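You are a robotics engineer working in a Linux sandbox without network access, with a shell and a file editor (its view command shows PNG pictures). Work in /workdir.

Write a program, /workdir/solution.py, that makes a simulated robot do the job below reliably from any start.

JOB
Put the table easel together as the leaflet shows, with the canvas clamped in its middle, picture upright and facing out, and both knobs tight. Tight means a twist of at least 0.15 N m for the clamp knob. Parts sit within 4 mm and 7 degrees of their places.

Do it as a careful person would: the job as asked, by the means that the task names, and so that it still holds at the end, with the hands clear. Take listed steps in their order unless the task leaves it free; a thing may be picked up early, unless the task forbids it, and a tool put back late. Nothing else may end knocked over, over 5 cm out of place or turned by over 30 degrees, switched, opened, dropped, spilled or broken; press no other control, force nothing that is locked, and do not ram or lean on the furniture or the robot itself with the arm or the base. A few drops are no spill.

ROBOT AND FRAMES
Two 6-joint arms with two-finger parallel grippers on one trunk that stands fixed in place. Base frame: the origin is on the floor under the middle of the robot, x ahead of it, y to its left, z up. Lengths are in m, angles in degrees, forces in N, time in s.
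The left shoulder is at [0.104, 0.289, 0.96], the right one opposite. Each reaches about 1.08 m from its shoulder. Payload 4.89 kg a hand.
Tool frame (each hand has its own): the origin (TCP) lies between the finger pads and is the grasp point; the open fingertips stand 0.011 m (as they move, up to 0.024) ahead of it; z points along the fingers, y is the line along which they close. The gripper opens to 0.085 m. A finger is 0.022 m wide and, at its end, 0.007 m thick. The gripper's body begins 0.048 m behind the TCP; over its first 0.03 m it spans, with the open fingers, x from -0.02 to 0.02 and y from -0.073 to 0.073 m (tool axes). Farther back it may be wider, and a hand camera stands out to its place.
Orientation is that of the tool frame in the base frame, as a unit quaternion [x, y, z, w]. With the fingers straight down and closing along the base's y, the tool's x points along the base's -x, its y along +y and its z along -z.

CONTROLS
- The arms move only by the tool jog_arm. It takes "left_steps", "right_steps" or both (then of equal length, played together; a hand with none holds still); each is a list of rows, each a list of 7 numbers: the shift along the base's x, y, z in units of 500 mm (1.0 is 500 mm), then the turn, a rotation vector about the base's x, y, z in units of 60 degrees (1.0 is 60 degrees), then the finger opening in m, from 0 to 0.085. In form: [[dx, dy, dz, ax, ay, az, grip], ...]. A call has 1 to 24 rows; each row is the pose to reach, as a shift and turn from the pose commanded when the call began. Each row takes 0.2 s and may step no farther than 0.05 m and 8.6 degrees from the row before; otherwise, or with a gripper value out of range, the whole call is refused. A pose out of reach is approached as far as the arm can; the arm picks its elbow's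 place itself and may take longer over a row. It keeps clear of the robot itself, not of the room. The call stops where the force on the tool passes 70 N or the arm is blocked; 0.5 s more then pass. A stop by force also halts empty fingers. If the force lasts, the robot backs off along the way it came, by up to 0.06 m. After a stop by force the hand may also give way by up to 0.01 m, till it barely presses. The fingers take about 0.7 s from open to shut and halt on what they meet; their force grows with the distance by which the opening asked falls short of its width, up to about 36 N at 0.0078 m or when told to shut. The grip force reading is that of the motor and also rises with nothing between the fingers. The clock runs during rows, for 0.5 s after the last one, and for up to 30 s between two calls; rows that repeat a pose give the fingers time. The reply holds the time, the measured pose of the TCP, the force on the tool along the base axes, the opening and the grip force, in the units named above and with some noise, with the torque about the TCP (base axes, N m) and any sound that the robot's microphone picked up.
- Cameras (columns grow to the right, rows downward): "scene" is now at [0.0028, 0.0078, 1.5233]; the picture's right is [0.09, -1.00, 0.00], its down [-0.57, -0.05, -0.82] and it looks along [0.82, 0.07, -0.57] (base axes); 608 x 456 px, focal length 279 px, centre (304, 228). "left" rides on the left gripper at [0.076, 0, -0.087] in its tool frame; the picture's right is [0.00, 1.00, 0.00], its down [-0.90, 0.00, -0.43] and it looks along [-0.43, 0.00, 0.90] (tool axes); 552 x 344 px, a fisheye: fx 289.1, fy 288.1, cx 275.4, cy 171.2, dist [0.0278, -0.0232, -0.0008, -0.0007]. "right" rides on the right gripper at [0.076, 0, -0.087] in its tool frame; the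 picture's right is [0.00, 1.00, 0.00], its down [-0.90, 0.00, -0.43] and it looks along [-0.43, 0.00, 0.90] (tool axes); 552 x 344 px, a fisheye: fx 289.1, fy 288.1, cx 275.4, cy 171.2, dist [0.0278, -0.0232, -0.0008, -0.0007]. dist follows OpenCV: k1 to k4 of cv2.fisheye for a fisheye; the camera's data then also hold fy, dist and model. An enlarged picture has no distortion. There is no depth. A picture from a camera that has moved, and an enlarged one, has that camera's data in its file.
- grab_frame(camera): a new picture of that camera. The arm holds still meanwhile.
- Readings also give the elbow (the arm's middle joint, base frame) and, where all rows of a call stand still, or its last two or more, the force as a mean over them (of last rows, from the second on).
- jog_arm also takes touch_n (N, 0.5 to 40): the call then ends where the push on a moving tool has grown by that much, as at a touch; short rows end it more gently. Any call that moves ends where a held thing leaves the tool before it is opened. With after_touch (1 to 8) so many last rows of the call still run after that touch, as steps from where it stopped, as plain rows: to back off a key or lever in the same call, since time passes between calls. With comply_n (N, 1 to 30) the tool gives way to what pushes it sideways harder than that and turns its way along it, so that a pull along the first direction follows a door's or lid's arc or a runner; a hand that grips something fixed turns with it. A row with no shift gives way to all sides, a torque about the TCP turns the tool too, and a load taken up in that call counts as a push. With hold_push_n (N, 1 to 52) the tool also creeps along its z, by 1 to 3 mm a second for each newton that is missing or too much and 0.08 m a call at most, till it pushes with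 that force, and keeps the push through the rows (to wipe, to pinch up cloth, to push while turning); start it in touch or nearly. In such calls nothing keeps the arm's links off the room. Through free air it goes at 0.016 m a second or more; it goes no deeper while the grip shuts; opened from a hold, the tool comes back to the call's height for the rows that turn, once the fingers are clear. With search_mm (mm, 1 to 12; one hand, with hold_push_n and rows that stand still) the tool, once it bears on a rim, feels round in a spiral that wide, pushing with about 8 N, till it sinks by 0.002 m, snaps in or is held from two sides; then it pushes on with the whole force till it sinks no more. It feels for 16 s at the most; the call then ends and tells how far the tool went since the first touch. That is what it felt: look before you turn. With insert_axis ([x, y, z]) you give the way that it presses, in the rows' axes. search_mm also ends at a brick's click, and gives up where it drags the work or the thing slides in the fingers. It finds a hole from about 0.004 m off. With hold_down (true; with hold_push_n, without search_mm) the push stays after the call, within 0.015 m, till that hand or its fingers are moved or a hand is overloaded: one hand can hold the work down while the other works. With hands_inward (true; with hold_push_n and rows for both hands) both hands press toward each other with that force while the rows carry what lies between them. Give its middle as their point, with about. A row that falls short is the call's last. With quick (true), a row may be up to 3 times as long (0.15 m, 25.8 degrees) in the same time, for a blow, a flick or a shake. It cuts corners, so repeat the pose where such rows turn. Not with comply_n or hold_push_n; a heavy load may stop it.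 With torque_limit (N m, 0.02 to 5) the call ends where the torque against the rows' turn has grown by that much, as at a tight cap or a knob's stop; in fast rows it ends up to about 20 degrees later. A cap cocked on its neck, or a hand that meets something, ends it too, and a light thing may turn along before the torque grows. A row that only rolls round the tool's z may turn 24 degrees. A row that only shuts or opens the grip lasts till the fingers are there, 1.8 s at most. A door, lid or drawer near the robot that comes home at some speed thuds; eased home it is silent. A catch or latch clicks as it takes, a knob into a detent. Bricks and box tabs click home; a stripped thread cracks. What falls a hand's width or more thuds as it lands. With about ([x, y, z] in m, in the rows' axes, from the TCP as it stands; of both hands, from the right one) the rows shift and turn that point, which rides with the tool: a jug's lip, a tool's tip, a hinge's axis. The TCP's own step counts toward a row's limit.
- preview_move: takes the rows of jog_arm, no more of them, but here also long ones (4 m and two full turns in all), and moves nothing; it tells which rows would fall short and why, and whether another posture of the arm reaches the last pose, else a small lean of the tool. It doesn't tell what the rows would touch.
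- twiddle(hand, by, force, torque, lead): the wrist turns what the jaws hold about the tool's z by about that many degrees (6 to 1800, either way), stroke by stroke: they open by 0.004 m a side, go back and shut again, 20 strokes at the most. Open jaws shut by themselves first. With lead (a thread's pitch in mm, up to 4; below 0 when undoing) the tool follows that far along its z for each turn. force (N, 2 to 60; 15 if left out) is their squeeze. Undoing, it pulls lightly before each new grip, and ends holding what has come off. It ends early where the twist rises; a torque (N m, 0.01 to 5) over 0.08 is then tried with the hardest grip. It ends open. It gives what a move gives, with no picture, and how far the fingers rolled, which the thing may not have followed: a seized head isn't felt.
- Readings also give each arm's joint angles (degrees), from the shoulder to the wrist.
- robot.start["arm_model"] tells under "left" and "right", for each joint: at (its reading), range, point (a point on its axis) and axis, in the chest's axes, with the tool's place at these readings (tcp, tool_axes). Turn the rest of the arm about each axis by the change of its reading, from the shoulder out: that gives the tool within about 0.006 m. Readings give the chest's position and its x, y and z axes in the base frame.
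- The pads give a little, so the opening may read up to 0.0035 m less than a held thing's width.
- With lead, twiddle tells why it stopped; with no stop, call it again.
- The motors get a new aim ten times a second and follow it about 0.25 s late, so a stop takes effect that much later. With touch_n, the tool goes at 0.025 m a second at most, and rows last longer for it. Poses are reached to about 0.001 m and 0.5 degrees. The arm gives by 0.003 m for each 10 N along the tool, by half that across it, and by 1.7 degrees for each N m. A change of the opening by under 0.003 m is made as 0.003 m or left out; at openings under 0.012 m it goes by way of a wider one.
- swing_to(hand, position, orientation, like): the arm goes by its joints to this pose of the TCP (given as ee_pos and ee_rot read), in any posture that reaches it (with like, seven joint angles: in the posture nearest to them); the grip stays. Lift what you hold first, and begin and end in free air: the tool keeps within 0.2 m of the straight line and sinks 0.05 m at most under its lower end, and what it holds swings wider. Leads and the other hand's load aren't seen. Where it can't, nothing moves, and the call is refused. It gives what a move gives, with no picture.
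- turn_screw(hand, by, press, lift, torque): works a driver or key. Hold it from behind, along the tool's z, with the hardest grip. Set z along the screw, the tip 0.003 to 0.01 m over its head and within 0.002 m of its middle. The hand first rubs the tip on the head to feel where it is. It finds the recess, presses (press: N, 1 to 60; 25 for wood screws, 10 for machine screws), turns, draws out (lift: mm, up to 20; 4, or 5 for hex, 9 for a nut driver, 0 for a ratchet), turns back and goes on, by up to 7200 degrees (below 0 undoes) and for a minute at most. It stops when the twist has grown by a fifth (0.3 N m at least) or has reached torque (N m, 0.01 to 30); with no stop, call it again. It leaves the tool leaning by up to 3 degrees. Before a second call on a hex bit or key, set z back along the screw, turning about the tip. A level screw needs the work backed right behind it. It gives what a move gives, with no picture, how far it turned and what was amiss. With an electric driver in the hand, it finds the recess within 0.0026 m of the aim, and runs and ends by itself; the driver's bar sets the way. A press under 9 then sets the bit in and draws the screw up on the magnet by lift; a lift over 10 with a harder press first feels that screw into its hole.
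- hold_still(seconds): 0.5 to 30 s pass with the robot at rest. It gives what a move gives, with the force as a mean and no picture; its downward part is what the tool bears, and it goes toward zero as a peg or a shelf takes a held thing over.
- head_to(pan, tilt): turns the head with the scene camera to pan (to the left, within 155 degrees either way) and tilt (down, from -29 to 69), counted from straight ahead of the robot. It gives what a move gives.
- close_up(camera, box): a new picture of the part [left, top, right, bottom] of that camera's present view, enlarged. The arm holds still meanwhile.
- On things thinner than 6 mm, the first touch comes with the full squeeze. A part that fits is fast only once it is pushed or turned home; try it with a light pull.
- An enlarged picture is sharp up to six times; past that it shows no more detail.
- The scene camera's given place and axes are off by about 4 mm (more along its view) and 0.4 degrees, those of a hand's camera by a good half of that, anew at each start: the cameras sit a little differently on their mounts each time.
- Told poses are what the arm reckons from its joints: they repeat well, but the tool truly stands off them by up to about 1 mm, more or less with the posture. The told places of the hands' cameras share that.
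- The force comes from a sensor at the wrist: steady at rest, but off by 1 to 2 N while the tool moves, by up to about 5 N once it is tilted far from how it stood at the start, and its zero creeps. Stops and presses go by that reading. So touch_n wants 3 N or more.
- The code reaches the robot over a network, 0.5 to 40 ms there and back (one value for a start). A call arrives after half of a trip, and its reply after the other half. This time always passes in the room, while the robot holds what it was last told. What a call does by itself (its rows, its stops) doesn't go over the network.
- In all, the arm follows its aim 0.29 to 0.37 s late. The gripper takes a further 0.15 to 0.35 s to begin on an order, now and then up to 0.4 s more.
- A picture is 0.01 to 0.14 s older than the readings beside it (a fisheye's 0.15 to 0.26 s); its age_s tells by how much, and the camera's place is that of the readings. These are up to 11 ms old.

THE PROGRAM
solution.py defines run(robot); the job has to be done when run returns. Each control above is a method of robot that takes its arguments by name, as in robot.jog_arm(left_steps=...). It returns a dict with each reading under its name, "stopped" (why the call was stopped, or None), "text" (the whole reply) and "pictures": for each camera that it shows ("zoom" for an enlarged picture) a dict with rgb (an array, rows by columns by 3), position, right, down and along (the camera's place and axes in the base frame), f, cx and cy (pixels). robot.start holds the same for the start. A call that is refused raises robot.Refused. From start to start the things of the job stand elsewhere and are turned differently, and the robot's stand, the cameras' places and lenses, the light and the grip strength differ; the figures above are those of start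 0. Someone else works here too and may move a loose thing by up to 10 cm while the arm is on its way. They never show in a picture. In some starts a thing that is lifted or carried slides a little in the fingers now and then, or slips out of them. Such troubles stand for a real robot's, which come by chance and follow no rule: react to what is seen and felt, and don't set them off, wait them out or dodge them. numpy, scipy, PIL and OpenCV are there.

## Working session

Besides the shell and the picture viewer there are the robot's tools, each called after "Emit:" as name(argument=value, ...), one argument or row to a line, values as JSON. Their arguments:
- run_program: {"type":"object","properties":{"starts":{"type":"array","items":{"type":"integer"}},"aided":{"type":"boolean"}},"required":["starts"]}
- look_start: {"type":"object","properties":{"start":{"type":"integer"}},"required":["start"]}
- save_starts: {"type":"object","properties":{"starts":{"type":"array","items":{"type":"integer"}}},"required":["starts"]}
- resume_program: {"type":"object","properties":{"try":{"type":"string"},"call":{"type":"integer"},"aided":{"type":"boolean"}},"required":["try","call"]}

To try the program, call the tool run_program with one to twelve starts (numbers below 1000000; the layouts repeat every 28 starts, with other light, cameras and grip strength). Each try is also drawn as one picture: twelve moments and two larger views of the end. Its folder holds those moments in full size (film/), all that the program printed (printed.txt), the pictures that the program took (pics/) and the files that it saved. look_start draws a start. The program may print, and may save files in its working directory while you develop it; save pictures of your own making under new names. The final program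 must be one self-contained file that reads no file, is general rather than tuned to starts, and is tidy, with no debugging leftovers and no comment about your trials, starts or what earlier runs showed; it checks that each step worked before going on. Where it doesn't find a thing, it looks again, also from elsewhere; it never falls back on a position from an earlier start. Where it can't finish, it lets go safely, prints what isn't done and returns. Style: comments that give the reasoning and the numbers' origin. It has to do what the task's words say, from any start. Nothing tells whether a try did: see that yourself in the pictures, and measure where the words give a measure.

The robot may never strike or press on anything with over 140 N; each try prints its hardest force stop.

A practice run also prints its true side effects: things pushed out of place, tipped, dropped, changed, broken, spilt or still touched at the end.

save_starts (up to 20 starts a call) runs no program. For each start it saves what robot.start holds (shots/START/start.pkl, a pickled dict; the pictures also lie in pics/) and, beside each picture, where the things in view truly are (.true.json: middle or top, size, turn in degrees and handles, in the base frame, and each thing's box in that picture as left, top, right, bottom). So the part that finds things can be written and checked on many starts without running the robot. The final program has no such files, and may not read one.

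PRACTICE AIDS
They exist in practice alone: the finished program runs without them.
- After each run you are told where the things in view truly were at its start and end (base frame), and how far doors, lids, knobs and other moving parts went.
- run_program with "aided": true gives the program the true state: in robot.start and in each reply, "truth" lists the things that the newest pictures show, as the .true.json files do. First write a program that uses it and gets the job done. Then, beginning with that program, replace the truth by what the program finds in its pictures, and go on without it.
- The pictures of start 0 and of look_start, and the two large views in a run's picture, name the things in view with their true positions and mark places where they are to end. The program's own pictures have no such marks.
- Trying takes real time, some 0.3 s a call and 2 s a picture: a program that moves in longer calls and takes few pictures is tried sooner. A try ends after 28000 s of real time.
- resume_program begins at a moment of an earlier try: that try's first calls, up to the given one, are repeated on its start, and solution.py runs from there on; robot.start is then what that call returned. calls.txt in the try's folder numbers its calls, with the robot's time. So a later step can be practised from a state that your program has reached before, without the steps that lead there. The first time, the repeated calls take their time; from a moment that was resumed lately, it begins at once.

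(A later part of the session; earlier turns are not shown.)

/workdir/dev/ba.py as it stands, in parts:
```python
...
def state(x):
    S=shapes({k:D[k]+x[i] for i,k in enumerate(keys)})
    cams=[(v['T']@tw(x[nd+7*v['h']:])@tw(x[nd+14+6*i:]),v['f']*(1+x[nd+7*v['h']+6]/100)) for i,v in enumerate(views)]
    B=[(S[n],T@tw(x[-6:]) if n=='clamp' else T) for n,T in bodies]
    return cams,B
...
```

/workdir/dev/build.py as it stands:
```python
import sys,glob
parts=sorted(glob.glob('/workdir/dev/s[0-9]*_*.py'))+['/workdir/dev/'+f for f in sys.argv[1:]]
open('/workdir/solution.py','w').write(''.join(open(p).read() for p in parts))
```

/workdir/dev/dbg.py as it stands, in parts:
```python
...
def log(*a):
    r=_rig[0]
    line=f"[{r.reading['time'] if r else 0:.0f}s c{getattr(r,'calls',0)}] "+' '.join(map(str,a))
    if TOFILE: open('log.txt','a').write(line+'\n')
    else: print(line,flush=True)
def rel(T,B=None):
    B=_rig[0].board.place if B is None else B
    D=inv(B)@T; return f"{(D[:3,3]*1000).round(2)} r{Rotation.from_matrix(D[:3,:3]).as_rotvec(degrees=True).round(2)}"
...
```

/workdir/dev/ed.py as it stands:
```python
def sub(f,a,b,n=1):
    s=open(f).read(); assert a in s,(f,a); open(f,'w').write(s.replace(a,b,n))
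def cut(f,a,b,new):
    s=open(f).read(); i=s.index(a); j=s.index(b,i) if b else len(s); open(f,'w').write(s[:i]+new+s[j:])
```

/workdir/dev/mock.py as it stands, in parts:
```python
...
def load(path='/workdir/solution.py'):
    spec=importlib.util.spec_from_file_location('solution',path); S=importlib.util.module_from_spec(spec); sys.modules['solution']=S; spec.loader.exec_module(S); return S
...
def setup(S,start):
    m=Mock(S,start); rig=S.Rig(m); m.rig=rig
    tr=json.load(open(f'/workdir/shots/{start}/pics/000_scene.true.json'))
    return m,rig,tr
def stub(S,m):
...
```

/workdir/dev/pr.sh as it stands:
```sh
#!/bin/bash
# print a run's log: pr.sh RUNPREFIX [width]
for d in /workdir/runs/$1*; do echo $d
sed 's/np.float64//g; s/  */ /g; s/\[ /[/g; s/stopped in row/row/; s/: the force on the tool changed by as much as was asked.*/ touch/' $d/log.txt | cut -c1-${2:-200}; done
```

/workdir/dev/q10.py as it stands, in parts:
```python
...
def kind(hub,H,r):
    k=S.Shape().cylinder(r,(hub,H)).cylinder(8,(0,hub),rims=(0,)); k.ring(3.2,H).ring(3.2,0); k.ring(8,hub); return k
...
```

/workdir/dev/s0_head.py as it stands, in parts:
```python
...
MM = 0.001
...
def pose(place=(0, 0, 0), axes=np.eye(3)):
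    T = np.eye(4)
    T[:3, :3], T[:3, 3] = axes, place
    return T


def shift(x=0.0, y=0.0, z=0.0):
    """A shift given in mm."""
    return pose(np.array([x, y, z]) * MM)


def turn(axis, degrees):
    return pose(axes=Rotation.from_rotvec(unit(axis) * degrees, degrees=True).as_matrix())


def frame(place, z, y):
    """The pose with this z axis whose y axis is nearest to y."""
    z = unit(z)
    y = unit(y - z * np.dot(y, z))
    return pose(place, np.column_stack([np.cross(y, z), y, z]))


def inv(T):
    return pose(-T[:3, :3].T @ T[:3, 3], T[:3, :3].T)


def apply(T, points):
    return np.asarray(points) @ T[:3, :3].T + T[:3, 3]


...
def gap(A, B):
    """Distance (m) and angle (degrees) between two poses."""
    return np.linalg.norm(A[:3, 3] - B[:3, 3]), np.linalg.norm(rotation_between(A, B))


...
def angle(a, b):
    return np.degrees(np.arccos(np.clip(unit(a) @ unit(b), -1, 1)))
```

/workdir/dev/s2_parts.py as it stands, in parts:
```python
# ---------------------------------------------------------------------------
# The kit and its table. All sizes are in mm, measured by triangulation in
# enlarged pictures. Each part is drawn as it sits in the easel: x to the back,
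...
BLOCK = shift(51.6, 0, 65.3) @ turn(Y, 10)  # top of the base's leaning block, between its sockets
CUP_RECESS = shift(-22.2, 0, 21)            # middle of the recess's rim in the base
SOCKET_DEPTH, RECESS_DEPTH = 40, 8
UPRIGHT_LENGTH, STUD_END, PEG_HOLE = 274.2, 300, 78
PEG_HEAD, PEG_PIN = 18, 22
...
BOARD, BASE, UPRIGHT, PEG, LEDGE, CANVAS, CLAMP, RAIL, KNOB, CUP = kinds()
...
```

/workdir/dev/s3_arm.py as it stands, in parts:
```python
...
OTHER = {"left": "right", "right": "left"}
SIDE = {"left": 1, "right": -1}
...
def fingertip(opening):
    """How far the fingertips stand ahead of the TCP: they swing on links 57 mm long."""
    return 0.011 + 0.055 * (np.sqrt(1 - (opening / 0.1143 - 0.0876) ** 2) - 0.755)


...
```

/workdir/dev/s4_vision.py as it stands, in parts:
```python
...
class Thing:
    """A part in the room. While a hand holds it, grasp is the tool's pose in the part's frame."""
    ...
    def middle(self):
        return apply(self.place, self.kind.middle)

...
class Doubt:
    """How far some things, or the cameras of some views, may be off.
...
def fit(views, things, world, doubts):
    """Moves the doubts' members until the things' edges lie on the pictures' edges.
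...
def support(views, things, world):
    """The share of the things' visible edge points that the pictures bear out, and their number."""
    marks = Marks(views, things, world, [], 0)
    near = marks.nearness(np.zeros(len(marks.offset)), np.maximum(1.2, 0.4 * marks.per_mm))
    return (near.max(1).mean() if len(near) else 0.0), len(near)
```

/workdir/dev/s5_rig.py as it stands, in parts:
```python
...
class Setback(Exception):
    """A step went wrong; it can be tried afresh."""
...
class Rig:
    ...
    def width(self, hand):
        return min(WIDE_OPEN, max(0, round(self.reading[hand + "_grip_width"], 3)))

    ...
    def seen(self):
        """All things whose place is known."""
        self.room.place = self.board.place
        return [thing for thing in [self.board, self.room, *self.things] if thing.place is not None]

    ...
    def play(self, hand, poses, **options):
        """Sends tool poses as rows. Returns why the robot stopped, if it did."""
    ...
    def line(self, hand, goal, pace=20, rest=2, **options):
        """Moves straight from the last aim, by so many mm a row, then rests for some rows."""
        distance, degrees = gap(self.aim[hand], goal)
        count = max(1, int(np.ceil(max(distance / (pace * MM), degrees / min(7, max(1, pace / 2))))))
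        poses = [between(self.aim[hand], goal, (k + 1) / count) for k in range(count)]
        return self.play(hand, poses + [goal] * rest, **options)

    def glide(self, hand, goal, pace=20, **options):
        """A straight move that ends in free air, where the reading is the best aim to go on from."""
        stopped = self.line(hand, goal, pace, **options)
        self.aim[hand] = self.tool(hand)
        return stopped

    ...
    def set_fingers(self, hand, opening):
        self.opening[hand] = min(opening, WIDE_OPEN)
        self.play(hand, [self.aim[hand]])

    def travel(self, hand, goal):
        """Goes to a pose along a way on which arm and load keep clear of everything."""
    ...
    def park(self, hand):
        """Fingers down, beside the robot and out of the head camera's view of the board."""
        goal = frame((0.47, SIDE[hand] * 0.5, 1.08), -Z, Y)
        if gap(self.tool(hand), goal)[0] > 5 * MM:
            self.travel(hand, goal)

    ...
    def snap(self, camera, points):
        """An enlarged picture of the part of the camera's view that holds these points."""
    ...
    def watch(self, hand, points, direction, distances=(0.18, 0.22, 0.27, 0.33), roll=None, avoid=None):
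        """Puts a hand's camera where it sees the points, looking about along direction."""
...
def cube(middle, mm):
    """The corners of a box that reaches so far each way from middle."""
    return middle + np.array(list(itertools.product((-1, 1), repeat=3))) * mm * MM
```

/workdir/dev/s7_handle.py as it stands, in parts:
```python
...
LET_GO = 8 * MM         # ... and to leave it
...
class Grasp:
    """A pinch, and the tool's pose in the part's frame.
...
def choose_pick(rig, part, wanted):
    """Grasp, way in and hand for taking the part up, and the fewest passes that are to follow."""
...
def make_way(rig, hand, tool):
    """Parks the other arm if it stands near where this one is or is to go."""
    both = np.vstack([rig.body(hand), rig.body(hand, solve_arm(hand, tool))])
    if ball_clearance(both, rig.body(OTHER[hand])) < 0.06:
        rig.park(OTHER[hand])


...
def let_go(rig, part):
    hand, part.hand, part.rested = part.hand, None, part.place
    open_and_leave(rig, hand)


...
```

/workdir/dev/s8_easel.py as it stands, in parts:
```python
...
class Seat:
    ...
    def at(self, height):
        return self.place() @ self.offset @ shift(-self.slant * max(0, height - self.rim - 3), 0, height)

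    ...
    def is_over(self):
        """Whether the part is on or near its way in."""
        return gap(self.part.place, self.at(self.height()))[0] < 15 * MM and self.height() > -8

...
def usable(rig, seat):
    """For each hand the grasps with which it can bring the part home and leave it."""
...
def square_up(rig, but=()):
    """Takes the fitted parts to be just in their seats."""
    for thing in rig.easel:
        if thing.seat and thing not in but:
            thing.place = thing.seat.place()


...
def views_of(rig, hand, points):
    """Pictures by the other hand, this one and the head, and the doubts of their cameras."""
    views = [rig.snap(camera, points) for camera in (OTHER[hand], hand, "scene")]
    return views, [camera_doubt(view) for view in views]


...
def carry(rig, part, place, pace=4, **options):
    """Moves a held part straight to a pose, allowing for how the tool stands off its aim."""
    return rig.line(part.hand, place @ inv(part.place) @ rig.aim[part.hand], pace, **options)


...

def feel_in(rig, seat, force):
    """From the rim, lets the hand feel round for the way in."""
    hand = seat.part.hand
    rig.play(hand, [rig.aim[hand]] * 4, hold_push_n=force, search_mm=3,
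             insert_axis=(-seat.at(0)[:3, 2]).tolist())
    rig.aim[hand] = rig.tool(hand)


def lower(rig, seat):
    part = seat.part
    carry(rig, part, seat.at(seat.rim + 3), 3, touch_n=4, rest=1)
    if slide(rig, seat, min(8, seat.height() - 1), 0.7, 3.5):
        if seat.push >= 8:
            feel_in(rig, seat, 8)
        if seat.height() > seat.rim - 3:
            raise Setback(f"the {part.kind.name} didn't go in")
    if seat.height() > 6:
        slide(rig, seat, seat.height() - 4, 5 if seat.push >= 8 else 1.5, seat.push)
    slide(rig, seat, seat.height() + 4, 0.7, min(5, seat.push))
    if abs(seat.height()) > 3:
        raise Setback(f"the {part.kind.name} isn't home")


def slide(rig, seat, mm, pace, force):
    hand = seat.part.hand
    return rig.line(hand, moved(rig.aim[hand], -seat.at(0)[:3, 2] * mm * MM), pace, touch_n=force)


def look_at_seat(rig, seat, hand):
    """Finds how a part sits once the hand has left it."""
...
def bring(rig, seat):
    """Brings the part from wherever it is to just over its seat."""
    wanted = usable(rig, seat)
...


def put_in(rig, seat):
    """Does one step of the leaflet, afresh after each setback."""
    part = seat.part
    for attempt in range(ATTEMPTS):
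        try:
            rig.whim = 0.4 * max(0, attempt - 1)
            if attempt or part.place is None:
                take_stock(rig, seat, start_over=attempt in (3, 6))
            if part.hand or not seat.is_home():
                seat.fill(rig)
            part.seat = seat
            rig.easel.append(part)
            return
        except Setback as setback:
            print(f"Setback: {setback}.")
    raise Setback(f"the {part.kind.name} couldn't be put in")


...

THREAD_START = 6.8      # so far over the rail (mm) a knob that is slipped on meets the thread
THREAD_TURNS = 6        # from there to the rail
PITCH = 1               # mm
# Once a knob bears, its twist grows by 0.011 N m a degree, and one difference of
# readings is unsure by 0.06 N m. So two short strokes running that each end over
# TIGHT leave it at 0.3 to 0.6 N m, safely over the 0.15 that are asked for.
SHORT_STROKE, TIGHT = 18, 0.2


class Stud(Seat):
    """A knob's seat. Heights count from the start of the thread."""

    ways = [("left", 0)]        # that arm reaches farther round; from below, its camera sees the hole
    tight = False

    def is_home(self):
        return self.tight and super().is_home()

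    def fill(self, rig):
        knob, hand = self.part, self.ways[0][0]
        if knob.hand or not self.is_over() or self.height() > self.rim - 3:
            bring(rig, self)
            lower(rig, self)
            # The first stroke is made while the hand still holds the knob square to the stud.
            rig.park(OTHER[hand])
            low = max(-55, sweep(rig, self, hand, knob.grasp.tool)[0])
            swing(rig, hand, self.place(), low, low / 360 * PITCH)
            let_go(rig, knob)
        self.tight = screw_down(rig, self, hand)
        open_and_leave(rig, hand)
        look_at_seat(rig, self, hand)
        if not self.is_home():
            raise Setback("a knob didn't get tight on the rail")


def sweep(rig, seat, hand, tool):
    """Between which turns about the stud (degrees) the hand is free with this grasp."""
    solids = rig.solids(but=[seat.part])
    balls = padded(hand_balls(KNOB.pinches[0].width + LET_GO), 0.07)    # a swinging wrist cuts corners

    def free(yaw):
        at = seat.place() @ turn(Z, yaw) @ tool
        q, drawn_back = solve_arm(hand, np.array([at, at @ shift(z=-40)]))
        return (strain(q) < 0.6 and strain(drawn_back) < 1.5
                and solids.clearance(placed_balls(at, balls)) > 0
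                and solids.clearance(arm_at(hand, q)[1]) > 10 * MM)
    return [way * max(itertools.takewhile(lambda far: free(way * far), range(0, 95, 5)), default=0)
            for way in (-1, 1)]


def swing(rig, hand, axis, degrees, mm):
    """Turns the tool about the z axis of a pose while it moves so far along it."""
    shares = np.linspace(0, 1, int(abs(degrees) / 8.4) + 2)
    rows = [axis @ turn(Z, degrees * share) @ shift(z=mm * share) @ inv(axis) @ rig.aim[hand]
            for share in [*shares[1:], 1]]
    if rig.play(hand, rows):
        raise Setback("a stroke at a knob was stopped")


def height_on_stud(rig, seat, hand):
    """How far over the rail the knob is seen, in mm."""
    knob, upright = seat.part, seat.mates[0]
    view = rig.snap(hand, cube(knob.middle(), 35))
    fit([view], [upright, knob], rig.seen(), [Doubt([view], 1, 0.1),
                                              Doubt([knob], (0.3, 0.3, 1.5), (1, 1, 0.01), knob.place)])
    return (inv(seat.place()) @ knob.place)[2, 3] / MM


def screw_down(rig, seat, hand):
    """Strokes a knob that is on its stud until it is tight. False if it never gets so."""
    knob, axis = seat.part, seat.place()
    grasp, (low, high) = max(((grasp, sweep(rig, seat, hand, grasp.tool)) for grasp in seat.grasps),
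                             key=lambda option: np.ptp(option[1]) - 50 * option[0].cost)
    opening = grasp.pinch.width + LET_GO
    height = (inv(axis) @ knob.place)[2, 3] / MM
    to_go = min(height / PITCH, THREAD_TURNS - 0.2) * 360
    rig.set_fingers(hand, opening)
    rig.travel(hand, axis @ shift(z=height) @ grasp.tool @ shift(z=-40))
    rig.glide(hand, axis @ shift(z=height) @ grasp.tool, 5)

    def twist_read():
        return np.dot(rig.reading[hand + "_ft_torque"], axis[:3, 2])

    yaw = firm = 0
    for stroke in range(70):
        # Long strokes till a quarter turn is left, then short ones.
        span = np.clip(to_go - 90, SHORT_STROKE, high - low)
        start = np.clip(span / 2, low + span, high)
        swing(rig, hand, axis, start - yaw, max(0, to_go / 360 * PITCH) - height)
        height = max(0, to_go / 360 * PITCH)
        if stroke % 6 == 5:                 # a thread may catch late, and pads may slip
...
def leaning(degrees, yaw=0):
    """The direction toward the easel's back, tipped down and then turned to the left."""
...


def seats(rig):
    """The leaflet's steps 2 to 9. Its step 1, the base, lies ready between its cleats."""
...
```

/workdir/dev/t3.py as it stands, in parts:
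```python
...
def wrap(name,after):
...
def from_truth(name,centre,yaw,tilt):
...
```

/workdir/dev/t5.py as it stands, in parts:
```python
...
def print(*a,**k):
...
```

```bash
cd /workdir/dev; cat > /tmp/e.py <<'E'
from ed import *
f='s8_easel.py'
sub(f,'''def lower(rig, seat):''','''def grope(rig, seat):
    """From the rim, tries spot after spot with a light touch, each time the likeliest one left.

    That is for where the hand's own search, which pushes with 8 N, would tip the easel.
    """
    part, spots = seat.part, np.mgrid[-3:3.1:0.2, -3:3.1:0.2].reshape(2, -1).T
    odds, aim = (1 + (spots ** 2).sum(1)) ** -2.0, np.zeros(2)
    for _ in range(10):
        tried = apply(inv(seat.at(0)) @ part.place, seat.spots[0])[:2] / MM
        # The chamfers draw a part in from about 0.7 mm off.
        odds *= 1 - 0.95 * np.exp(-(np.linalg.norm(spots - tried, axis=1) / 0.7) ** 4)
        # The joints' friction makes the part land beside its aim, much the same each time.
        aim = spots[odds.argmax()] - np.clip(tried - aim, -1, 1)
        carry(rig, part, seat.at(seat.rim + 2) @ shift(*aim), rest=1)
        slide(rig, seat, 7, 0.7, 3.5)
        if seat.height() < seat.rim - 3:
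            return


def lower(rig, seat):''')
sub(f,'''    if slide(rig, seat, min(8, seat.height() - 1), 0.7, 3.5):
        if seat.push >= 8:
            feel_in(rig, seat, 8)
''','''    if slide(rig, seat, min(8, seat.height() - 1), 0.7, 3.5) and seat.height() > seat.rim - 3:
        (feel_in if seat.push >= 8 else grope)(rig, seat)
''')
sub(f,'def feel_in(rig, seat, force):','def feel_in(rig, seat):')
sub(f,'hold_push_n=force','hold_push_n=seat.push')
cut(f,'THREAD_START = 6.8','def sweep(','''THREAD_START = 6.8      # so far over the rail (mm) a knob that is slipped on meets the thread
THREAD_TURNS = 6        # from there to the rail
PITCH = 1               # mm
# A knob that turns freely reads up to 0.12 N m. Once it bears, the twist grows by 0.011 N m a
# degree until the pads slip, at 0.3 to 0.65 N m. The first 30 degrees of a stroke can be lost
# on its twelve sides. So two strokes that each end over TIGHT leave it well over the 0.15 asked.
SHORTEST_STROKE, TIGHT = 60, 0.2
# Whenever a hand is at work on the easel, the pegs creep out under the ledge, by up to 0.4 mm
# a stroke. They are pressed home after each of these rounds of strokes, before they are 4 mm out.
ROUNDS = (4, 7, 7, 7, 7, 7, 7)


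class Stud(Seat):
    """A knob's seat. Heights count from the start of the thread."""

    ways = [("left", 0)]        # that arm reaches farther round; from below, its camera sees the hole
    to_go = firm = 0            # degrees that are left to turn; strokes that have ended tight

    def is_home(self):
        return self.firm >= 2 and super().is_home()

    def fill(self, rig):
        knob, hand = self.part, self.ways[0][0]
        if knob.hand or not self.is_over() or self.height() > self.rim - 3:
            bring(rig, self)
            rig.park(OTHER[hand])
            first = max(-55, sweep(rig, self, hand, knob.grasp.tool)[0])
            lower(rig, self)
            # The first stroke is made while the hand still holds the knob square to the stud.
            swing(rig, hand, self.place(), first, first / 360 * PITCH)
            self.to_go, self.firm = THREAD_TURNS * 360 + first, 0
            let_go(rig, knob)
        for strokes in ROUNDS:
            screw_down(rig, self, hand, strokes)
            if self.firm >= 2:
                break
            press_pegs(rig)
        look_at_seat(rig, self, hand)
        if not self.is_home():
            raise Setback("a knob didn't get tight on the rail")


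''')
cut(f,'def swing(','''# ---------------------------------------------------------------------------
# The job''','''def swing(rig, hand, axis, degrees, mm):
    """Turns the tool about the z axis of a pose while it moves so far along it."""
    shares = np.linspace(0, 1, int(abs(degrees) / 8.4) + 2)
    return rig.play(hand, [axis @ turn(Z, degrees * share) @ shift(z=mm * share) @ inv(axis)
                           @ rig.aim[hand] for share in [*shares[1:], 1]])


def height_on_stud(rig, seat, hand):
    """How far over the rail the knob is seen, in mm."""
    knob = seat.part
    view = rig.snap(hand, cube(knob.middle(), 35))
    fit([view], [*seat.mates, knob], rig.seen(),
        [Doubt([view], 1, 0.1), Doubt([knob], (0.3, 0.3, 1.5), (1, 1, 0.01), knob.place)])
    return (inv(seat.place()) @ knob.place)[2, 3] / MM


def screw_down(rig, seat, hand, strokes):
    """Gives a knob that is on its stud so many strokes, or as many as make it tight."""
    knob, axis = seat.part, seat.place()
    grasp, (low, high) = max(((grasp, sweep(rig, seat, hand, grasp.tool)) for grasp in seat.grasps),
                             key=lambda option: np.ptp(option[1]) - 50 * option[0].cost)
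    opening, yaw = grasp.pinch.width + LET_GO, 0
    height = max(0, seat.to_go / 360 * PITCH)
    knob.place = axis @ shift(z=height)
    rig.set_fingers(hand, opening)
    rig.travel(hand, knob.place @ grasp.tool @ shift(z=-40))
    rig.glide(hand, knob.place @ grasp.tool, 5)
    # A thread may catch late, and pads may slip. One picture tells the height to about 1.5 mm.
    seat.to_go = max(seat.to_go, (height_on_stud(rig, seat, hand) - 1.6) / PITCH * 360)

    def twist_read():
        return np.dot(rig.reading[hand + "_ft_torque"], axis[:3, 2])

    for _ in range(strokes):
        span = min(max(seat.to_go, SHORTEST_STROKE), high - low)
        start = np.clip(span / 2, low + span, high)
        begin, end = np.maximum(0, seat.to_go - np.array((0, span))) / 360 * PITCH
        if swing(rig, hand, axis, start - yaw, begin - height):
            raise Setback("the open hand was stopped at a knob")
        rig.set_fingers(hand, 0)
        if abs(rig.width(hand) - grasp.pinch.width) > 4 * MM:
            raise Setback("a knob isn't on its stud")
        stopped = swing(rig, hand, axis, -span, end - begin)
        yaw, height, seat.to_go = start - span, end, seat.to_go - span
        # The sensor's zero changes with the hand's pose, so it is read again there, unloaded.
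        loaded = twist_read()
        rig.set_fingers(hand, opening)
        seat.firm += loaded - twist_read() > TIGHT
        if stopped or seat.firm >= 2:
            break
    knob.place = axis @ shift(z=height)
    rig.glide(hand, rig.aim[hand] @ shift(z=-40), 8)


def press_pegs(rig, hand="left"):
    """Pushes both pegs home with an edge of the shut fingertips, which pass under the ledge."""
    rig.set_fingers(hand, 0)
    for peg in (thing for thing in rig.easel if thing.kind is PEG):
        clear, near, past = (peg.seat.place() @ frame((PEG_HEAD + out) * MM * Z, leaning(105), Y)
                             @ pose((11 * MM, 0, -fingertip(0))) for out in (30, 9, -6))
        make_way(rig, hand, clear)
        rig.travel(hand, clear)
        rig.glide(hand, near, 5, touch_n=5, rest=1)
        rig.line(hand, past, 0.7, touch_n=5)        # a peg slides at 2 N; over 6 N tips the easel
        rig.glide(hand, clear, 10)


def pegs_are_home(rig, hand="right"):
    """Looks at the pegs from the side, and at the base, which a knob's twist turns in its cleats."""
    square_up(rig)
    base, pegs = rig.easel[0], [thing for thing in rig.easel if thing.kind is PEG]
    heads = np.vstack([apply(peg.place, cube(PEG_HEAD / 2 * MM * Z, 6)) for peg in pegs])
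    rig.park(OTHER[hand])
    rig.watch(hand, heads, (0.4, 0.9, 0), (0.22, 0.27))
    views, doubts = views_of(rig, hand, cube(apply(base.place @ BLOCK, (0, 0, 0)), (50, 90, 60)))
    fit(views, [base, *pegs], rig.seen(),
        [Doubt(rig.easel, (1.5, 1.5, 0.1), (0.05, 0.05, 1.5)),
         *(Doubt([peg], (0.5, 0.5, 3), (0.7, 0.7, 0.01), peg.place) for peg in pegs), *doubts])
    return all(peg.seat.is_home() for peg in pegs) and support(views, pegs, rig.seen())[0] > 0.5


def settle_pegs(rig):
    for _ in range(4):
        with contextlib.suppress(Setback):
            press_pegs(rig)
            if pegs_are_home(rig):
                return
    raise Setback("the pegs have crept out and can't be pressed home")


''')
sub(f,'''            put_in(rig, seat)
        print''','''            put_in(rig, seat)
            if seat.part.kind in (RAIL, KNOB):
                settle_pegs(rig)
        print''')
sub('s2_parts.py','SOCKET_DEPTH, RECESS_DEPTH = 40, 8','SOCKET_DEPTH, RECESS_DEPTH = 40, 9')
E
PYTHONPATH=. python3 /tmp/e.py; grep -n "def lower" -A16 s8_easel.py
```

```text
169:def lower(rig, seat):
170-    part = seat.part
171-    carry(rig, part, seat.at(seat.rim + 3), 3, touch_n=4, rest=1)
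172-    if slide(rig, seat, min(8, seat.height() - 1), 0.7, 3.5) and seat.height() > seat.rim - 3:
173-        (feel_in if seat.push >= 8 else grope)(rig, seat)
174-        if seat.height() > seat.rim - 3:
175-            raise Setback(f"the {part.kind.name} didn't go in")
176-    if seat.height() > 6:
177-        slide(rig, seat, seat.height() - 4, 5 if seat.push >= 8 else 1.5, seat.push)
178-    slide(rig, seat, seat.height() + 4, 0.7, min(5, seat.push))
179-    if abs(seat.height()) > 3:
180-        raise Setback(f"the {part.kind.name} isn't home")
181-
182-
183-def slide(rig, seat, mm, pace, force):
184-    hand = seat.part.hand
185-    return rig.line(hand, moved(rig.aim[hand], -seat.at(0)[:3, 2] * mm * MM), pace, touch_n=force)
```

```bash
cd /workdir/dev; cat > /tmp/e.py <<'E'
from ed import *
f='s8_easel.py'
sub(f,'''        if stopped or seat.firm >= 2:
            break
''','''        if stopped or seat.firm >= 2:
            seat.to_go = 0                  # only a knob that bears stops a stroke
            break
''')
E
PYTHONPATH=. python3 /tmp/e.py; for r in 014_start5 014_start6 014_start11 014_start14 014_start15 014_start24 014_start25 014_start27 017_start0 017_start1 021_start58 021_start59 021_start60 021_start68; do echo $r; ./pr.sh $r 150 | grep -B1 -E "confirm .* True" | grep best_fit | head -4 | cut -d' ' -f4,9-; done
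```

```text
014_start5
014_start6
014_start11
014_start14
014_start15
014_start24
014_start25
014_start27
017_start0
clamp [-22.57 -337.23 7.6 ] r[-0.18 -0.59 -15.68]
cup [-47.65 -193.12 42.7 ] r[-7.26 -179.68 0.09]
knob [-147.99 -304. 0.87] r[0.21 0.44 32.74]
knob [181.76 -273.12 4.79] r[-111.74 139.94 -0.96]
017_start1
clamp [-15.53 -226.6 3.57] r[1.15 8.35 -15.71]
cup [187.57 -289.71 -11.32] r[0.94 -0.77 -136.55]
knob [-152.78 -154.11 0.19] r[-0.03 -0.56 -57.09]
knob [-121.91 -381.21 0.38] r[-0.19 -0.3 45.27]
021_start58
clamp [-7.94 -283.39 2.79] r[0.1 8.31 0.24]
cup [50.42 -255.48 0.37] r[-0.68 -0.87 122.57]
knob [-90.17 -150.15 -0.38] r[-0.43 -0.02 -102.84]
knob [152.87 -304.96 0.61] r[0.09 0.35 43.23]
021_start59
clamp [-79.57 -347.49 2.66] r[6.92 7.01 -87.51]
cup [-138.68 -234.37 0.92] r[-0.72 -0.11 87.98]
knob [-53.01 -279.6 0.47] r[0.19 0.26 -71.84]
knob [168.01 -267.08 -9.39] r[14.08 21.42 63.8 ]
021_start60
clamp [15.34 -218.11 8. ] r[0.19 0.03 5.43]
cup [-129.58 -389.36 1.62] r[0.76 -0.02 -49.78]
knob [35.21 -363.04 1.38] r[0.13 -0.02 -114.36]
knob [-28.64 -407.42 0.93] r[-0.1 -0.32 -11.56]
021_start68
clamp [-88.23 -260.87 2.69] r[6.56 7.26 -85.58]
cup [-98.3 -378.48 0.7 ] r[0.29 -0.69 -172.36]
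knob [11.85 -337.77 0.7 ] r[-0.01 -0.18 79.63]
knob [63.99 -270.98 1.15] r[0.38 -0.27 173.09]sed: can't read /workdir/runs/014_start5/log.txt: No such file or directory
sed: can't read /workdir/runs/014_start6/log.txt: No such file or directory
sed: can't read /workdir/runs/014_start11/log.txt: No such file or directory
sed: can't read /workdir/runs/014_start14/log.txt: No such file or directory
sed: can't read /workdir/runs/014_start15/log.txt: No such file or directory
sed: can't read /workdir/runs/014_start24/log.txt: No such file or directory
sed: can't read /workdir/runs/014_start25/log.txt: No such file or directory
sed: can't read /workdir/runs/014_start27/log.txt: No such file or directory
```

```bash
cd /workdir/runs; ls 014_start5 | head -20; grep -h "" 014_start{5,11,14,24,25,27,6,15}/printed.txt | cut -c1-200 | grep -iE "clamp|cup|knob" | head -70; ls /workdir/shots; ls /workdir/shots/13/pics; python3 -c "
import json; print(json.load(open('/workdir/shots/13/pics/000_scene.true.json')))" | cut -c1-1500
```

```text
calls.txt
film
film.png
pics
printed.txt
r001_board.pkl
r002_board.pkl
r002_survey.pkl
solution.py
state.pkl
v001_scene_c6.jpg
v002_left_c8.jpg
v003_left_c10.jpg
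v004_left_c12.jpg
v005_left_c14.jpg
v006_right_c17.jpg
v007_right_c19.jpg
v008_right_c22.jpg
v009_right_c25.jpg
v010_right_c28.jpg
0
1
10
11
12
13
14
15
16
17
18
19
2
20
21
22
23
24
25
26
27
3
4
5
6
7
8
9
000_left.json
000_left.png
000_left.true.json
000_right.json
000_right.png
000_right.true.json
000_scene.json
000_scene.png
000_scene.true.json
{'time_s': 0.0, 'things': [{'name': 'easel upright', 'centre': [0.885, 0.406, 0.757], 'size': [0.022, 0.014, 0.3], 'yaw': -90.0, 'tilt': 90, 'foot_top_z': [0.75, 0.764], 'box': [254, 207, 281, 251]}, {'name': 'ledge peg', 'centre': [0.765, 0.251, 0.768], 'size': [0.014, 0.014, 0.04], 'yaw': -90.0, 'tilt': 0, 'foot_top_z': [0.748, 0.788]}, {'name': 'easel upright', 'centre': [0.885, 0.346, 0.757], 'size': [0.022, 0.014, 0.3], 'yaw': -90.0, 'tilt': 90, 'foot_top_z': [0.75, 0.764], 'box': [268, 209, 294, 254]}, {'name': 'ledge peg', 'centre': [0.765, 0.151, 0.768], 'size': [0.014, 0.014, 0.04], 'yaw': -90.0, 'tilt': 0, 'foot_top_z': [0.748, 0.788]}, {'name': 'easel ledge', 'centre': [0.855, 0.477, 0.753], 'size': [0.2, 0.049, 0.023], 'yaw': 0.0, 'tilt': 0, 'foot_top_z': [0.742, 0.765], 'box': [237, 214, 266, 247]}, {'name': 'painted canvas', 'centre': [0.995, -0.079, 0.807], 'size': [0.16, 0.016, 0.13], 'yaw': -90.0, 'tilt': 0, 'foot_top_z': [0.742, 0.872], 'box': [366, 203, 407, 232]}, {'name': 'canvas clamp', 'centre': [0.849, -0.147, 0.75], 'size': [0.156, 0.049, 0.023], 'yaw': -95.0, 'tilt': 9, 'foot_top_z': [0.735, 0.766], 'box': [380, 246, 423, 267]}, {'name': 'easel top rail', 'centre': [0.855, 0.566, 0.748], 'size': [0.15, 0.022, 0.012], 'yaw': 0.0, 'tilt': 0, 'foot_top_z': [0.742, 0.754], 'box': [223, 215, 243, 239]}, {'name': 'rinsing cup', 'centre': [0.73, -0.145, 0.763], 'size': [0.04, 0.04, 0.042], 'yaw': -161.0, 'tilt':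 0, 'foot_top_z': [0.742, 0.784], 'box': [395,
```

```bash
cd /workdir/dev; python3 build.py dbg.py; cat > /tmp/q.py <<'E'
from mock import *
import glob
S=load(); S.SAVE=False
L=json.load(open('layouts.json')); out={}
for k in range(28):
    B=S.pose((*L[str(k)]['board'],.742))
    out[k]=dict(board=B,loose=[(t.kind.name,t.place) for t in (S.from_truth(*x) for x in L[str(k)]['loose'])])
for p in sorted(glob.glob('/workdir/runs/01[47]_*/state.pkl')+glob.glob('/workdir/runs/021_*/state.pkl')):
    k=int(p.split('start')[1].split('/')[0])%28; st=pickle.load(open(p,'rb'))
    lo=[(t[0],out[k]['board']@S.inv(st['board'])@t[1]) for t in st['things'][8:] if t[1] is not None]
    if len(lo)==4: out[k]['loose']=lo
    print(p,len(lo))
np.set_printoptions(precision=0,suppress=True)
K={k.name:k for k in (S.CLAMP,S.KNOB,S.CUP)}
for k,v in out.items():
    print(k,v['board'][0,3],v['board'][1,3],[(n,(S.apply(S.inv(v['board'])@T,K[n].middle)*1000).round().astype(int).tolist(),round(S.angle(T[:3,2],S.Z))) for n,T in v['loose']])
pickle.dump(out,open('layouts.pkl','wb'))
E
PYTHONPATH=.:$PYTHONPATH python3 /tmp/q.py
```

```text
Traceback (most recent call last):
  File "/tmp/q.py", line 7, in <module>
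    out[k]=dict(board=B,loose=[(t.kind.name,t.place) for t in (S.from_truth(*x) for x in L[str(k)]['loose'])])
                                                              ^^^^^^^^^^^^^^^^^^^^^^^^^^^^^^^^^^^^^^^^^^^^^^
  File "/tmp/q.py", line 7, in <genexpr>
    out[k]=dict(board=B,loose=[(t.kind.name,t.place) for t in (S.from_truth(*x) for x in L[str(k)]['loose'])])
                                                               ^^^^^^^^^^^^
AttributeError: module 'solution' has no attribute 'from_truth'
```

```bash
cd /workdir/dev; sed -i "s/^wrap('feel_in'.*/&\nwrap('grope',lambda r,t,*a:log('  groped'))/" t3.py; cat >> t5.py <<'E'
wrap('press_pegs',lambda r,t,*a:log('pressed pegs'))
wrap('pegs_are_home',lambda r,t,rig:log('pegs home',r,[rel(p.place,p.seat.place()) for p in rig.easel if p.kind is PEG],'base',rel(rig.easel[0].place)))
E
python3 build.py dbg.py t3.py t5.py; PYTHONPATH=.:$PYTHONPATH python3 /tmp/q.py
```

```text
/workdir/runs/014_start11/state.pkl 0
/workdir/runs/014_start14/state.pkl 0
/workdir/runs/014_start15/state.pkl 0
/workdir/runs/014_start24/state.pkl 0
/workdir/runs/014_start25/state.pkl 0
/workdir/runs/014_start27/state.pkl 0
/workdir/runs/014_start5/state.pkl 0
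/workdir/runs/014_start6/state.pkl 0
/workdir/runs/017_start0/state.pkl 4
/workdir/runs/017_start1/state.pkl 4
/workdir/runs/017_start15/state.pkl 4
/workdir/runs/021_start56/state.pkl 4
/workdir/runs/021_start58/state.pkl 4
/workdir/runs/021_start59/state.pkl 4
/workdir/runs/021_start60/state.pkl 4
/workdir/runs/021_start65/state.pkl 4
/workdir/runs/021_start68/state.pkl 4
0 0.785 0.201 [('clamp', [-31, -335, 12], 2), ('cup', [-48, -193, 22], 1), ('knob', [-148, -304, 8], 0), ('knob', [181, -273, -3], 180)]
1 0.835 0.151 [('clamp', [-23, -225, 9], 8), ('cup', [187, -290, 10], 1), ('knob', [-153, -154, 8], 1), ('knob', [-122, -381, 8], 0)]
2 0.785 0.201 [('clamp', [-15, -283, 8], 8), ('cup', [50, -256, 21], 1), ('knob', [-90, -150, 8], 0), ('knob', [153, -305, 9], 0)]
3 0.835 0.151 [('clamp', [-80, -340, 8], 9), ('cup', [-139, -234, 22], 1), ('knob', [-53, -280, 8], 0), ('knob', [171, -267, -2], 24)]
4 0.835 0.201 [('clamp', [7, -219, 13], 0), ('cup', [-130, -390, 23], 1), ('knob', [35, -363, 9], 0), ('knob', [-29, -407, 9], 0)]
5 0.785 0.151 [('cup', [-16, -385, 21], 0), ('knob', [14, -203, 8], 0), ('knob', [-154, -219, 8], 0)]
6 0.835 0.101 [('clamp', [170, -234, 3], 26), ('cup', [-46, -157, 21], 0), ('knob', [-60, -226, 8], 0), ('knob', [-151, -244, 8], 0)]
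7 0.885 0.151 [('clamp', [58, -329, 8], 9), ('cup', [-115, -250, 21], 0), ('knob', [-37, -309, 8], 0), ('knob', [-155, -175, 8], 0)]
8 0.835 0.101 [('clamp', [5, -342, 11], 9), ('cup', [-70, -302, 21], 0), ('knob', [-50, -200, 8], 0), ('knob', [-172, -172, -1], 42)]
9 0.785 0.101 [('clamp', [23, -242, 11], 0), ('cup', [-1, -374, 21], 0), ('knob', [-66, -158, 8], 0), ('knob', [-63, -392, 8], 0)]
10 0.835 0.101 [('clamp', [-41, -358, 8], 9), ('cup', [-59, -248, 21], 0), ('knob', [-64, -166, 8], 0), ('knob', [-133, -255, 8], 0)]
11 0.785 0.101 [('cup', [-128, -395, 21], 0), ('knob', [18, -154, 8], 0), ('knob', [-118, -281, 8], 0)]
12 0.885 0.151 [('clamp', [-89, -253, 8], 9), ('cup', [-98, -378, 22], 0), ('knob', [12, -338, 9], 0), ('knob', [64, -271, 9], 0)]
13 0.885 0.201 [('clamp', [-36, -348, 8], 9), ('cup', [-155, -346, 21], 0), ('knob', [-16, -204, 8], 0)]
14 0.785 0.151 [('clamp', [45, -271, 11], 0), ('cup', [208, -176, 8], 90), ('knob', [-51, -396, 8], 0), ('knob', [-103, -406, 8], 0)]
15 0.785 0.151 [('clamp', [-38, -304, 9], 11), ('cup', [-124, -380, 21], 0), ('knob', [-122, -313, 8], 0), ('knob', [173, -231, 2], 89)]
16 0.835 0.201 [('clamp', [-60, -229, 8], 9), ('cup', [-142, -295, 21], 0), ('knob', [116, -150, 8], 0), ('knob', [-12, -389, 8], 0)]
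17 0.785 0.101 [('clamp', [55, -320, 8], 9), ('cup', [-57, -337, 21], 0), ('knob', [-122, -321, 8], 0)]
18 0.885 0.101 [('clamp', [-35, -226, 8], 9), ('cup', [-116, -392, 21], 0), ('knob', [75, -147, 8], 0), ('knob', [-62, -333, 8], 0)]
19 0.835 0.101 [('clamp', [15, -186, 11], 0), ('cup', [-123, -395, 21], 0), ('knob', [-114, -284, 8], 0)]
20 0.835 0.101 [('clamp', [1, -270, 11], 0), ('cup', [-111, -178, 21], 0), ('knob', [-83, -252, 8], 0), ('knob', [-174, -369, 1], 90)]
21 0.785 0.101 [('clamp', [1, -270, 11], 0), ('cup', [-138, -335, 21], 0), ('knob', [-21, -153, 8], 0)]
22 0.835 0.151 [('clamp', [0, -178, 8], 9), ('cup', [-107, -386, 21], 0), ('knob', [8, -388, 8], 0), ('knob', [-106, -258, 8], 0)]
23 0.785 0.101 [('clamp', [-26, -233, 11], 0), ('cup', [64, -188, 21], 0), ('knob', [-124, -334, 8], 0), ('knob', [-151, -184, 8], 0)]
24 0.785 0.101 [('clamp', [-2, -218, 11], 0), ('cup', [59, -370, 21], 0), ('knob', [182, -199, -4], 0), ('knob', [-171, -285, -2], 23)]
25 0.785 0.101 [('clamp', [25, -163, 8], 9), ('cup', [180, -263, 14], 22), ('knob', [-85, -331, 8], 0), ('knob', [-63, -234, 8], 0)]
26 0.835 0.201 [('clamp', [191, -248, 3], 17), ('cup', [-64, -306, 21], 0), ('knob', [-154, -325, 8], 0), ('knob', [-134, -399, 8], 0)]
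27 0.835 0.101 [('clamp', [-63, -166, 8], 9), ('knob', [-74, -369, 8], 0), ('knob', [58, -199, 8], 0)]
```

```bash
cd /workdir/dev; cat > g1.py <<'E'
"""planner-only test of taking up the loose parts"""
from mock import *
S=load(); S.SAVE=False; LG=S.log; S.log=lambda *a:None
L=pickle.load(open('layouts.pkl','rb')); K={k.name:k for k in (S.CLAMP,S.KNOB,S.CUP)}
SPARE={'clamp':S.shift(-30,-230,7),'knob':S.shift(140,-170),'cup':S.shift(-120,-380)}
def stage(k,i,loose=None,board=None):
    """rig with part i of layout k due"""
    m,rig,_=setup(S,k); stub(S,m); rig.searching=False
    for hand in S.SIDE: rig.glide(hand, S.frame((0.47, S.SIDE[hand] * 0.5, 1.08), -S.Z, S.Y), 42)
    B=L[k]['board'] if board is None else board; rig.board.place=B; rig.things=[S.Thing(kd,B@at) for kd,at in S.PRESENTED]; rig.easel=rig.things[:1]
    loose=[S.Thing(K[n],T) for n,T in (L[k]['loose'] if loose is None else loose)]; part=loose[i]; loose=[part]+[t for t in loose if t is not part]
    for n,c in(('clamp',1),('cup',1),('knob',2)):
        rig.things+=([t for t in loose if t.kind is K[n]]+[S.Thing(K[n]) for _ in range(2)])[:c]
    u=S.usable; S.usable=lambda *a:{'left':[S.Grasp(S.CANVAS.pinches[0],np.eye(4))]}
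    for seat in S.seats(rig):
        if seat.part is part: break
        seat.part.place=seat.place(); seat.part.seat=seat; rig.easel.append(seat.part)
    S.usable=u; S._cur[0]=seat
    return m,rig,seat
if __name__=='__main__':
  for k in [int(a) for a in sys.argv[1:]] or range(28):
    for i,(n,T) in enumerate(L[k]['loose']):
        m,rig,seat=stage(k,i); t=time.process_time(); part=seat.part
        try:
            g,way,hand,passes=S.choose_pick(rig,part,S.usable(rig,seat)); T=part.place@g.entry
            r=f'{hand} w{g.pinch.width*1000:.0f} cost {g.cost:.2f} skew {S.gap(g.tool,g.entry)[1]:.0f} lean {S.angle(T[:3,2],-S.Z):.0f} passes {len(passes)}'
        except S.Setback as e: r='FAIL'
        print(k,n,(S.apply(S.inv(rig.board.place)@part.place,part.kind.middle)*1000).round(),round(S.angle(part.place[:3,2],S.Z)),r,f'{time.process_time()-t:.0f}s',flush=True)
E
(python3 g1.py $(seq 0 13) > /tmp/a.txt & python3 g1.py $(seq 14 27) > /tmp/b.txt; wait); cat /tmp/a.txt /tmp/b.txt | sed 's/  */ /g'
```

```text
0 clamp [ -31. -335. 12.] 2 left w49 cost 0.00 skew 0 lean 15 passes 2 3s
0 cup [ -48. -193. 22.] 1 left w40 cost 0.00 skew 0 lean 19 passes 0 0s
0 knob [-148. -304. 8.] 0 left w28 cost 0.00 skew 0 lean 70 passes 0 0s
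0 knob [ 181. -273. -3.] 180 FAIL 2s
1 clamp [ -23. -225. 9.] 8 left w49 cost 0.00 skew 0 lean 17 passes 1 1s
1 cup [ 187. -290. 10.] 1 right w40 cost 0.00 skew 0 lean 41 passes 0 0s
1 knob [-153. -154. 8.] 1 left w28 cost 0.00 skew 0 lean 70 passes 0 0s
1 knob [-122. -381. 8.] 0 left w28 cost 0.00 skew 0 lean 70 passes 0 0s
2 clamp [ -15. -283. 8.] 8 right w49 cost 0.00 skew 0 lean 8 passes 1 1s
2 cup [ 50. -256. 21.] 1 right w40 cost 0.00 skew 0 lean 20 passes 0 0s
2 knob [ -90. -150. 8.] 0 left w28 cost 0.00 skew 0 lean 70 passes 0 0s
2 knob [ 153. -305. 9.] 0 right w28 cost 0.00 skew 0 lean 15 passes 3 1s
3 clamp [ -80. -340. 8.] 9 left w49 cost 0.00 skew 0 lean 9 passes 1 1s
3 cup [-139. -234. 22.] 1 right w40 cost 0.00 skew 0 lean 19 passes 0 0s
3 knob [ -53. -280. 8.] 0 left w28 cost 0.00 skew 0 lean 55 passes 0 0s
3 knob [ 171. -267. -2.] 24 FAIL 0s
4 clamp [ 7. -219. 13.] 0 left w49 cost 0.00 skew 0 lean 15 passes 2 1s
4 cup [-130. -390. 23.] 1 left w40 cost 0.00 skew 0 lean 19 passes 0 0s
4 knob [ 35. -363. 9.] 0 right w28 cost 0.00 skew 0 lean 0 passes 1 0s
4 knob [ -29. -407. 9.] 0 left w28 cost 0.00 skew 0 lean 55 passes 0 0s
5 cup [ -16. -385. 21.] 0 right w40 cost 0.00 skew 0 lean 20 passes 0 0s
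5 knob [ 14. -203. 8.] 0 right w28 cost 0.00 skew 0 lean 0 passes 1 1s
5 knob [-154. -219. 8.] 0 left w28 cost 0.00 skew 0 lean 70 passes 0 0s
6 clamp [ 170. -234. 3.] 26 FAIL 0s
6 cup [ -46. -157. 21.] 0 left w40 cost 0.00 skew 0 lean 20 passes 0 0s
6 knob [ -60. -226. 8.] 0 left w28 cost 0.00 skew 0 lean 55 passes 0 0s
6 knob [-151. -244. 8.] 0 left w28 cost 0.00 skew 0 lean 70 passes 0 0s
7 clamp [ 58. -329. 8.] 9 FAIL 0s
7 cup [-115. -250. 21.] 0 left w40 cost 0.00 skew 0 lean 20 passes 0 0s
7 knob [ -37. -309. 8.] 0 left w28 cost 0.00 skew 0 lean 55 passes 0 0s
7 knob [-155. -175. 8.] 0 left w28 cost 0.00 skew 0 lean 70 passes 0 0s
8 clamp [ 5. -342. 11.] 9 right w49 cost 0.00 skew 0 lean 17 passes 1 1s
8 cup [ -70. -302. 21.] 0 right w40 cost 0.00 skew 0 lean 20 passes 0 0s
8 knob [ -50. -200. 8.] 0 left w28 cost 0.00 skew 0 lean 55 passes 0 0s
8 knob [-172. -172. -1.] 42 left w28 cost 0.00 skew 0 lean 21 passes 2 1s
9 clamp [ 23. -242. 11.] 0 left w49 cost 0.00 skew 0 lean 15 passes 1 1s
9 cup [ -1. -374. 21.] 0 right w40 cost 0.00 skew 0 lean 20 passes 0 0s
9 knob [ -66. -158. 8.] 0 left w28 cost 0.00 skew 0 lean 55 passes 0 0s
9 knob [ -63. -392. 8.] 0 left w28 cost 0.00 skew 0 lean 55 passes 0 0s
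10 clamp [ -41. -358. 8.] 9 right w49 cost 0.00 skew 0 lean 9 passes 1 0s
10 cup [ -59. -248. 21.] 0 left w40 cost 0.00 skew 0 lean 20 passes 0 0s
10 knob [ -64. -166. 8.] 0 left w28 cost 0.00 skew 0 lean 55 passes 0 0s
10 knob [-133. -255. 8.] 0 left w28 cost 0.00 skew 0 lean 82 passes 0 0s
11 cup [-128. -395. 21.] 0 left w40 cost 0.00 skew 0 lean 20 passes 0 0s
11 knob [ 18. -154. 8.] 0 right w28 cost 0.00 skew 0 lean 0 passes 1 1s
11 knob [-118. -281. 8.] 0 left w28 cost 0.00 skew 0 lean 70 passes 0 0s
12 clamp [ -89. -253. 8.] 9 right w49 cost 0.00 skew 0 lean 9 passes 1 1s
12 cup [ -98. -378. 22.] 0 left w40 cost 0.00 skew 0 lean 20 passes 0 0s
12 knob [ 12. -338. 9.] 0 right w28 cost 0.00 skew 0 lean 0 passes 1 0s
12 knob [ 64. -271. 9.] 0 left w28 cost 0.00 skew 0 lean 45 passes 2 1s
13 clamp [ -36. -348. 8.] 9 right w49 cost 0.00 skew 0 lean 9 passes 1 1s
13 cup [-155. -346. 21.] 0 left w40 cost 0.00 skew 0 lean 20 passes 0 0s
13 knob [ -16. -204. 8.] 0 right w28 cost 0.00 skew 0 lean 0 passes 1 1s
14 clamp [ 45. -271. 11.] 0 right w49 cost 0.00 skew 0 lean 15 passes 1 3s
14 cup [ 208. -176. 8.] 90 right w40 cost 0.00 skew 0 lean 45 passes 1 3s
14 knob [ -51. -396. 8.] 0 left w28 cost 0.00 skew 0 lean 55 passes 0 0s
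14 knob [-103. -406. 8.] 0 left w28 cost 0.00 skew 0 lean 70 passes 0 0s
15 clamp [ -38. -304. 9.] 11 left w49 cost 0.00 skew 0 lean 11 passes 1 1s
15 cup [-124. -380. 21.] 0 right w40 cost 0.00 skew 0 lean 20 passes 0 0s
15 knob [-122. -313. 8.] 0 left w28 cost 0.00 skew 0 lean 82 passes 0 0s
15 knob [ 173. -231. 2.] 89 FAIL 1s
16 clamp [ -60. -229. 8.] 9 right w49 cost 0.00 skew 0 lean 9 passes 1 1s
16 cup [-142. -295. 21.] 0 left w40 cost 0.00 skew 0 lean 20 passes 0 0s
16 knob [ 116. -150. 8.] 0 left w28 cost 0.00 skew 0 lean 30 passes 2 1s
16 knob [ -12. -389. 8.] 0 right w28 cost 0.00 skew 0 lean 0 passes 1 1s
17 clamp [ 55. -320. 8.] 9 right w49 cost 0.00 skew 0 lean 9 passes 1 1s
17 cup [ -57. -337. 21.] 0 left w40 cost 0.00 skew 0 lean 20 passes 0 0s
17 knob [-122. -321. 8.] 0 left w28 cost 0.00 skew 0 lean 70 passes 0 0s
18 clamp [ -35. -226. 8.] 9 right w49 cost 0.00 skew 0 lean 9 passes 1 1s
18 cup [-116. -392. 21.] 0 right w40 cost 0.00 skew 0 lean 20 passes 0 0s
18 knob [ 75. -147. 8.] 0 right w28 cost 0.00 skew 0 lean 30 passes 3 1s
18 knob [ -62. -333. 8.] 0 left w28 cost 0.00 skew 0 lean 55 passes 0 0s
19 clamp [ 15. -186. 11.] 0 right w49 cost 0.00 skew 0 lean 15 passes 2 0s
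19 cup [-123. -395. 21.] 0 right w40 cost 0.00 skew 0 lean 20 passes 0 0s
19 knob [-114. -284. 8.] 0 left w28 cost 0.00 skew 0 lean 70 passes 0 0s
20 clamp [ 1. -270. 11.] 0 left w49 cost 0.00 skew 0 lean 30 passes 1 3s
20 cup [-111. -178. 21.] 0 left w40 cost 0.00 skew 0 lean 20 passes 0 0s
20 knob [ -83. -252. 8.] 0 left w28 cost 0.00 skew 0 lean 70 passes 0 0s
20 knob [-174. -369. 1.] 90 left w28 cost 0.00 skew 0 lean 8 passes 0 0s
21 clamp [ 1. -270. 11.] 0 left w49 cost 0.00 skew 0 lean 30 passes 1 3s
21 cup [-138. -335. 21.] 0 left w40 cost 0.00 skew 0 lean 20 passes 0 0s
21 knob [ -21. -153. 8.] 0 right w28 cost 0.00 skew 0 lean 0 passes 1 1s
22 clamp [ -0. -178. 8.] 9 left w49 cost 0.00 skew 0 lean 9 passes 1 1s
22 cup [-107. -386. 21.] 0 left w40 cost 0.00 skew 0 lean 20 passes 0 0s
22 knob [ 8. -388. 8.] 0 right w28 cost 0.00 skew 0 lean 0 passes 1 1s
22 knob [-106. -258. 8.] 0 left w28 cost 0.00 skew 0 lean 70 passes 0 0s
23 clamp [ -26. -233. 11.] 0 left w49 cost 0.00 skew 0 lean 15 passes 1 0s
23 cup [ 64. -188. 21.] 0 right w40 cost 0.00 skew 0 lean 20 passes 0 0s
23 knob [-124. -334. 8.] 0 left w28 cost 0.00 skew 0 lean 70 passes 0 0s
23 knob [-151. -184. 8.] 0 left w28 cost 0.00 skew 0 lean 82 passes 0 0s
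24 clamp [ -2. -218. 11.] 0 left w49 cost 0.00 skew 0 lean 15 passes 1 0s
24 cup [ 59. -370. 21.] 0 right w40 cost 0.00 skew 0 lean 20 passes 0 0s
24 knob [ 182. -199. -4.] 0 right w28 cost 0.00 skew 0 lean 15 passes 3 0s
24 knob [-171. -285. -2.] 23 left w28 cost 0.00 skew 10 lean 20 passes 2 3s
25 clamp [ 25. -163. 8.] 9 left w49 cost 0.00 skew 0 lean 9 passes 1 1s
25 cup [ 180. -263. 14.] 22 right w40 cost 0.00 skew 0 lean 18 passes 0 0s
25 knob [ -85. -331. 8.] 0 left w28 cost 0.00 skew 0 lean 55 passes 0 0s
25 knob [ -63. -234. 8.] 0 left w28 cost 0.00 skew 0 lean 55 passes 0 0s
26 clamp [ 191. -248. 3.] 17 FAIL 0s
26 cup [ -64. -306. 21.] 0 left w40 cost 0.00 skew 0 lean 20 passes 0 0s
26 knob [-154. -325. 8.] 0 left w28 cost 0.00 skew 0 lean 82 passes 0 0s
26 knob [-134. -399. 8.] 0 left w28 cost 0.00 skew 0 lean 70 passes 0 0s
27 clamp [ -63. -166. 8.] 9 left w49 cost 0.00 skew 0 lean 9 passes 1 1s
27 knob [ -74. -369. 8.] 0 left w28 cost 0.00 skew 0 lean 55 passes 0 0s
27 knob [ 58. -199. 8.] 0 right w28 cost 0.00 skew 0 lean 0 passes 1 0s
```

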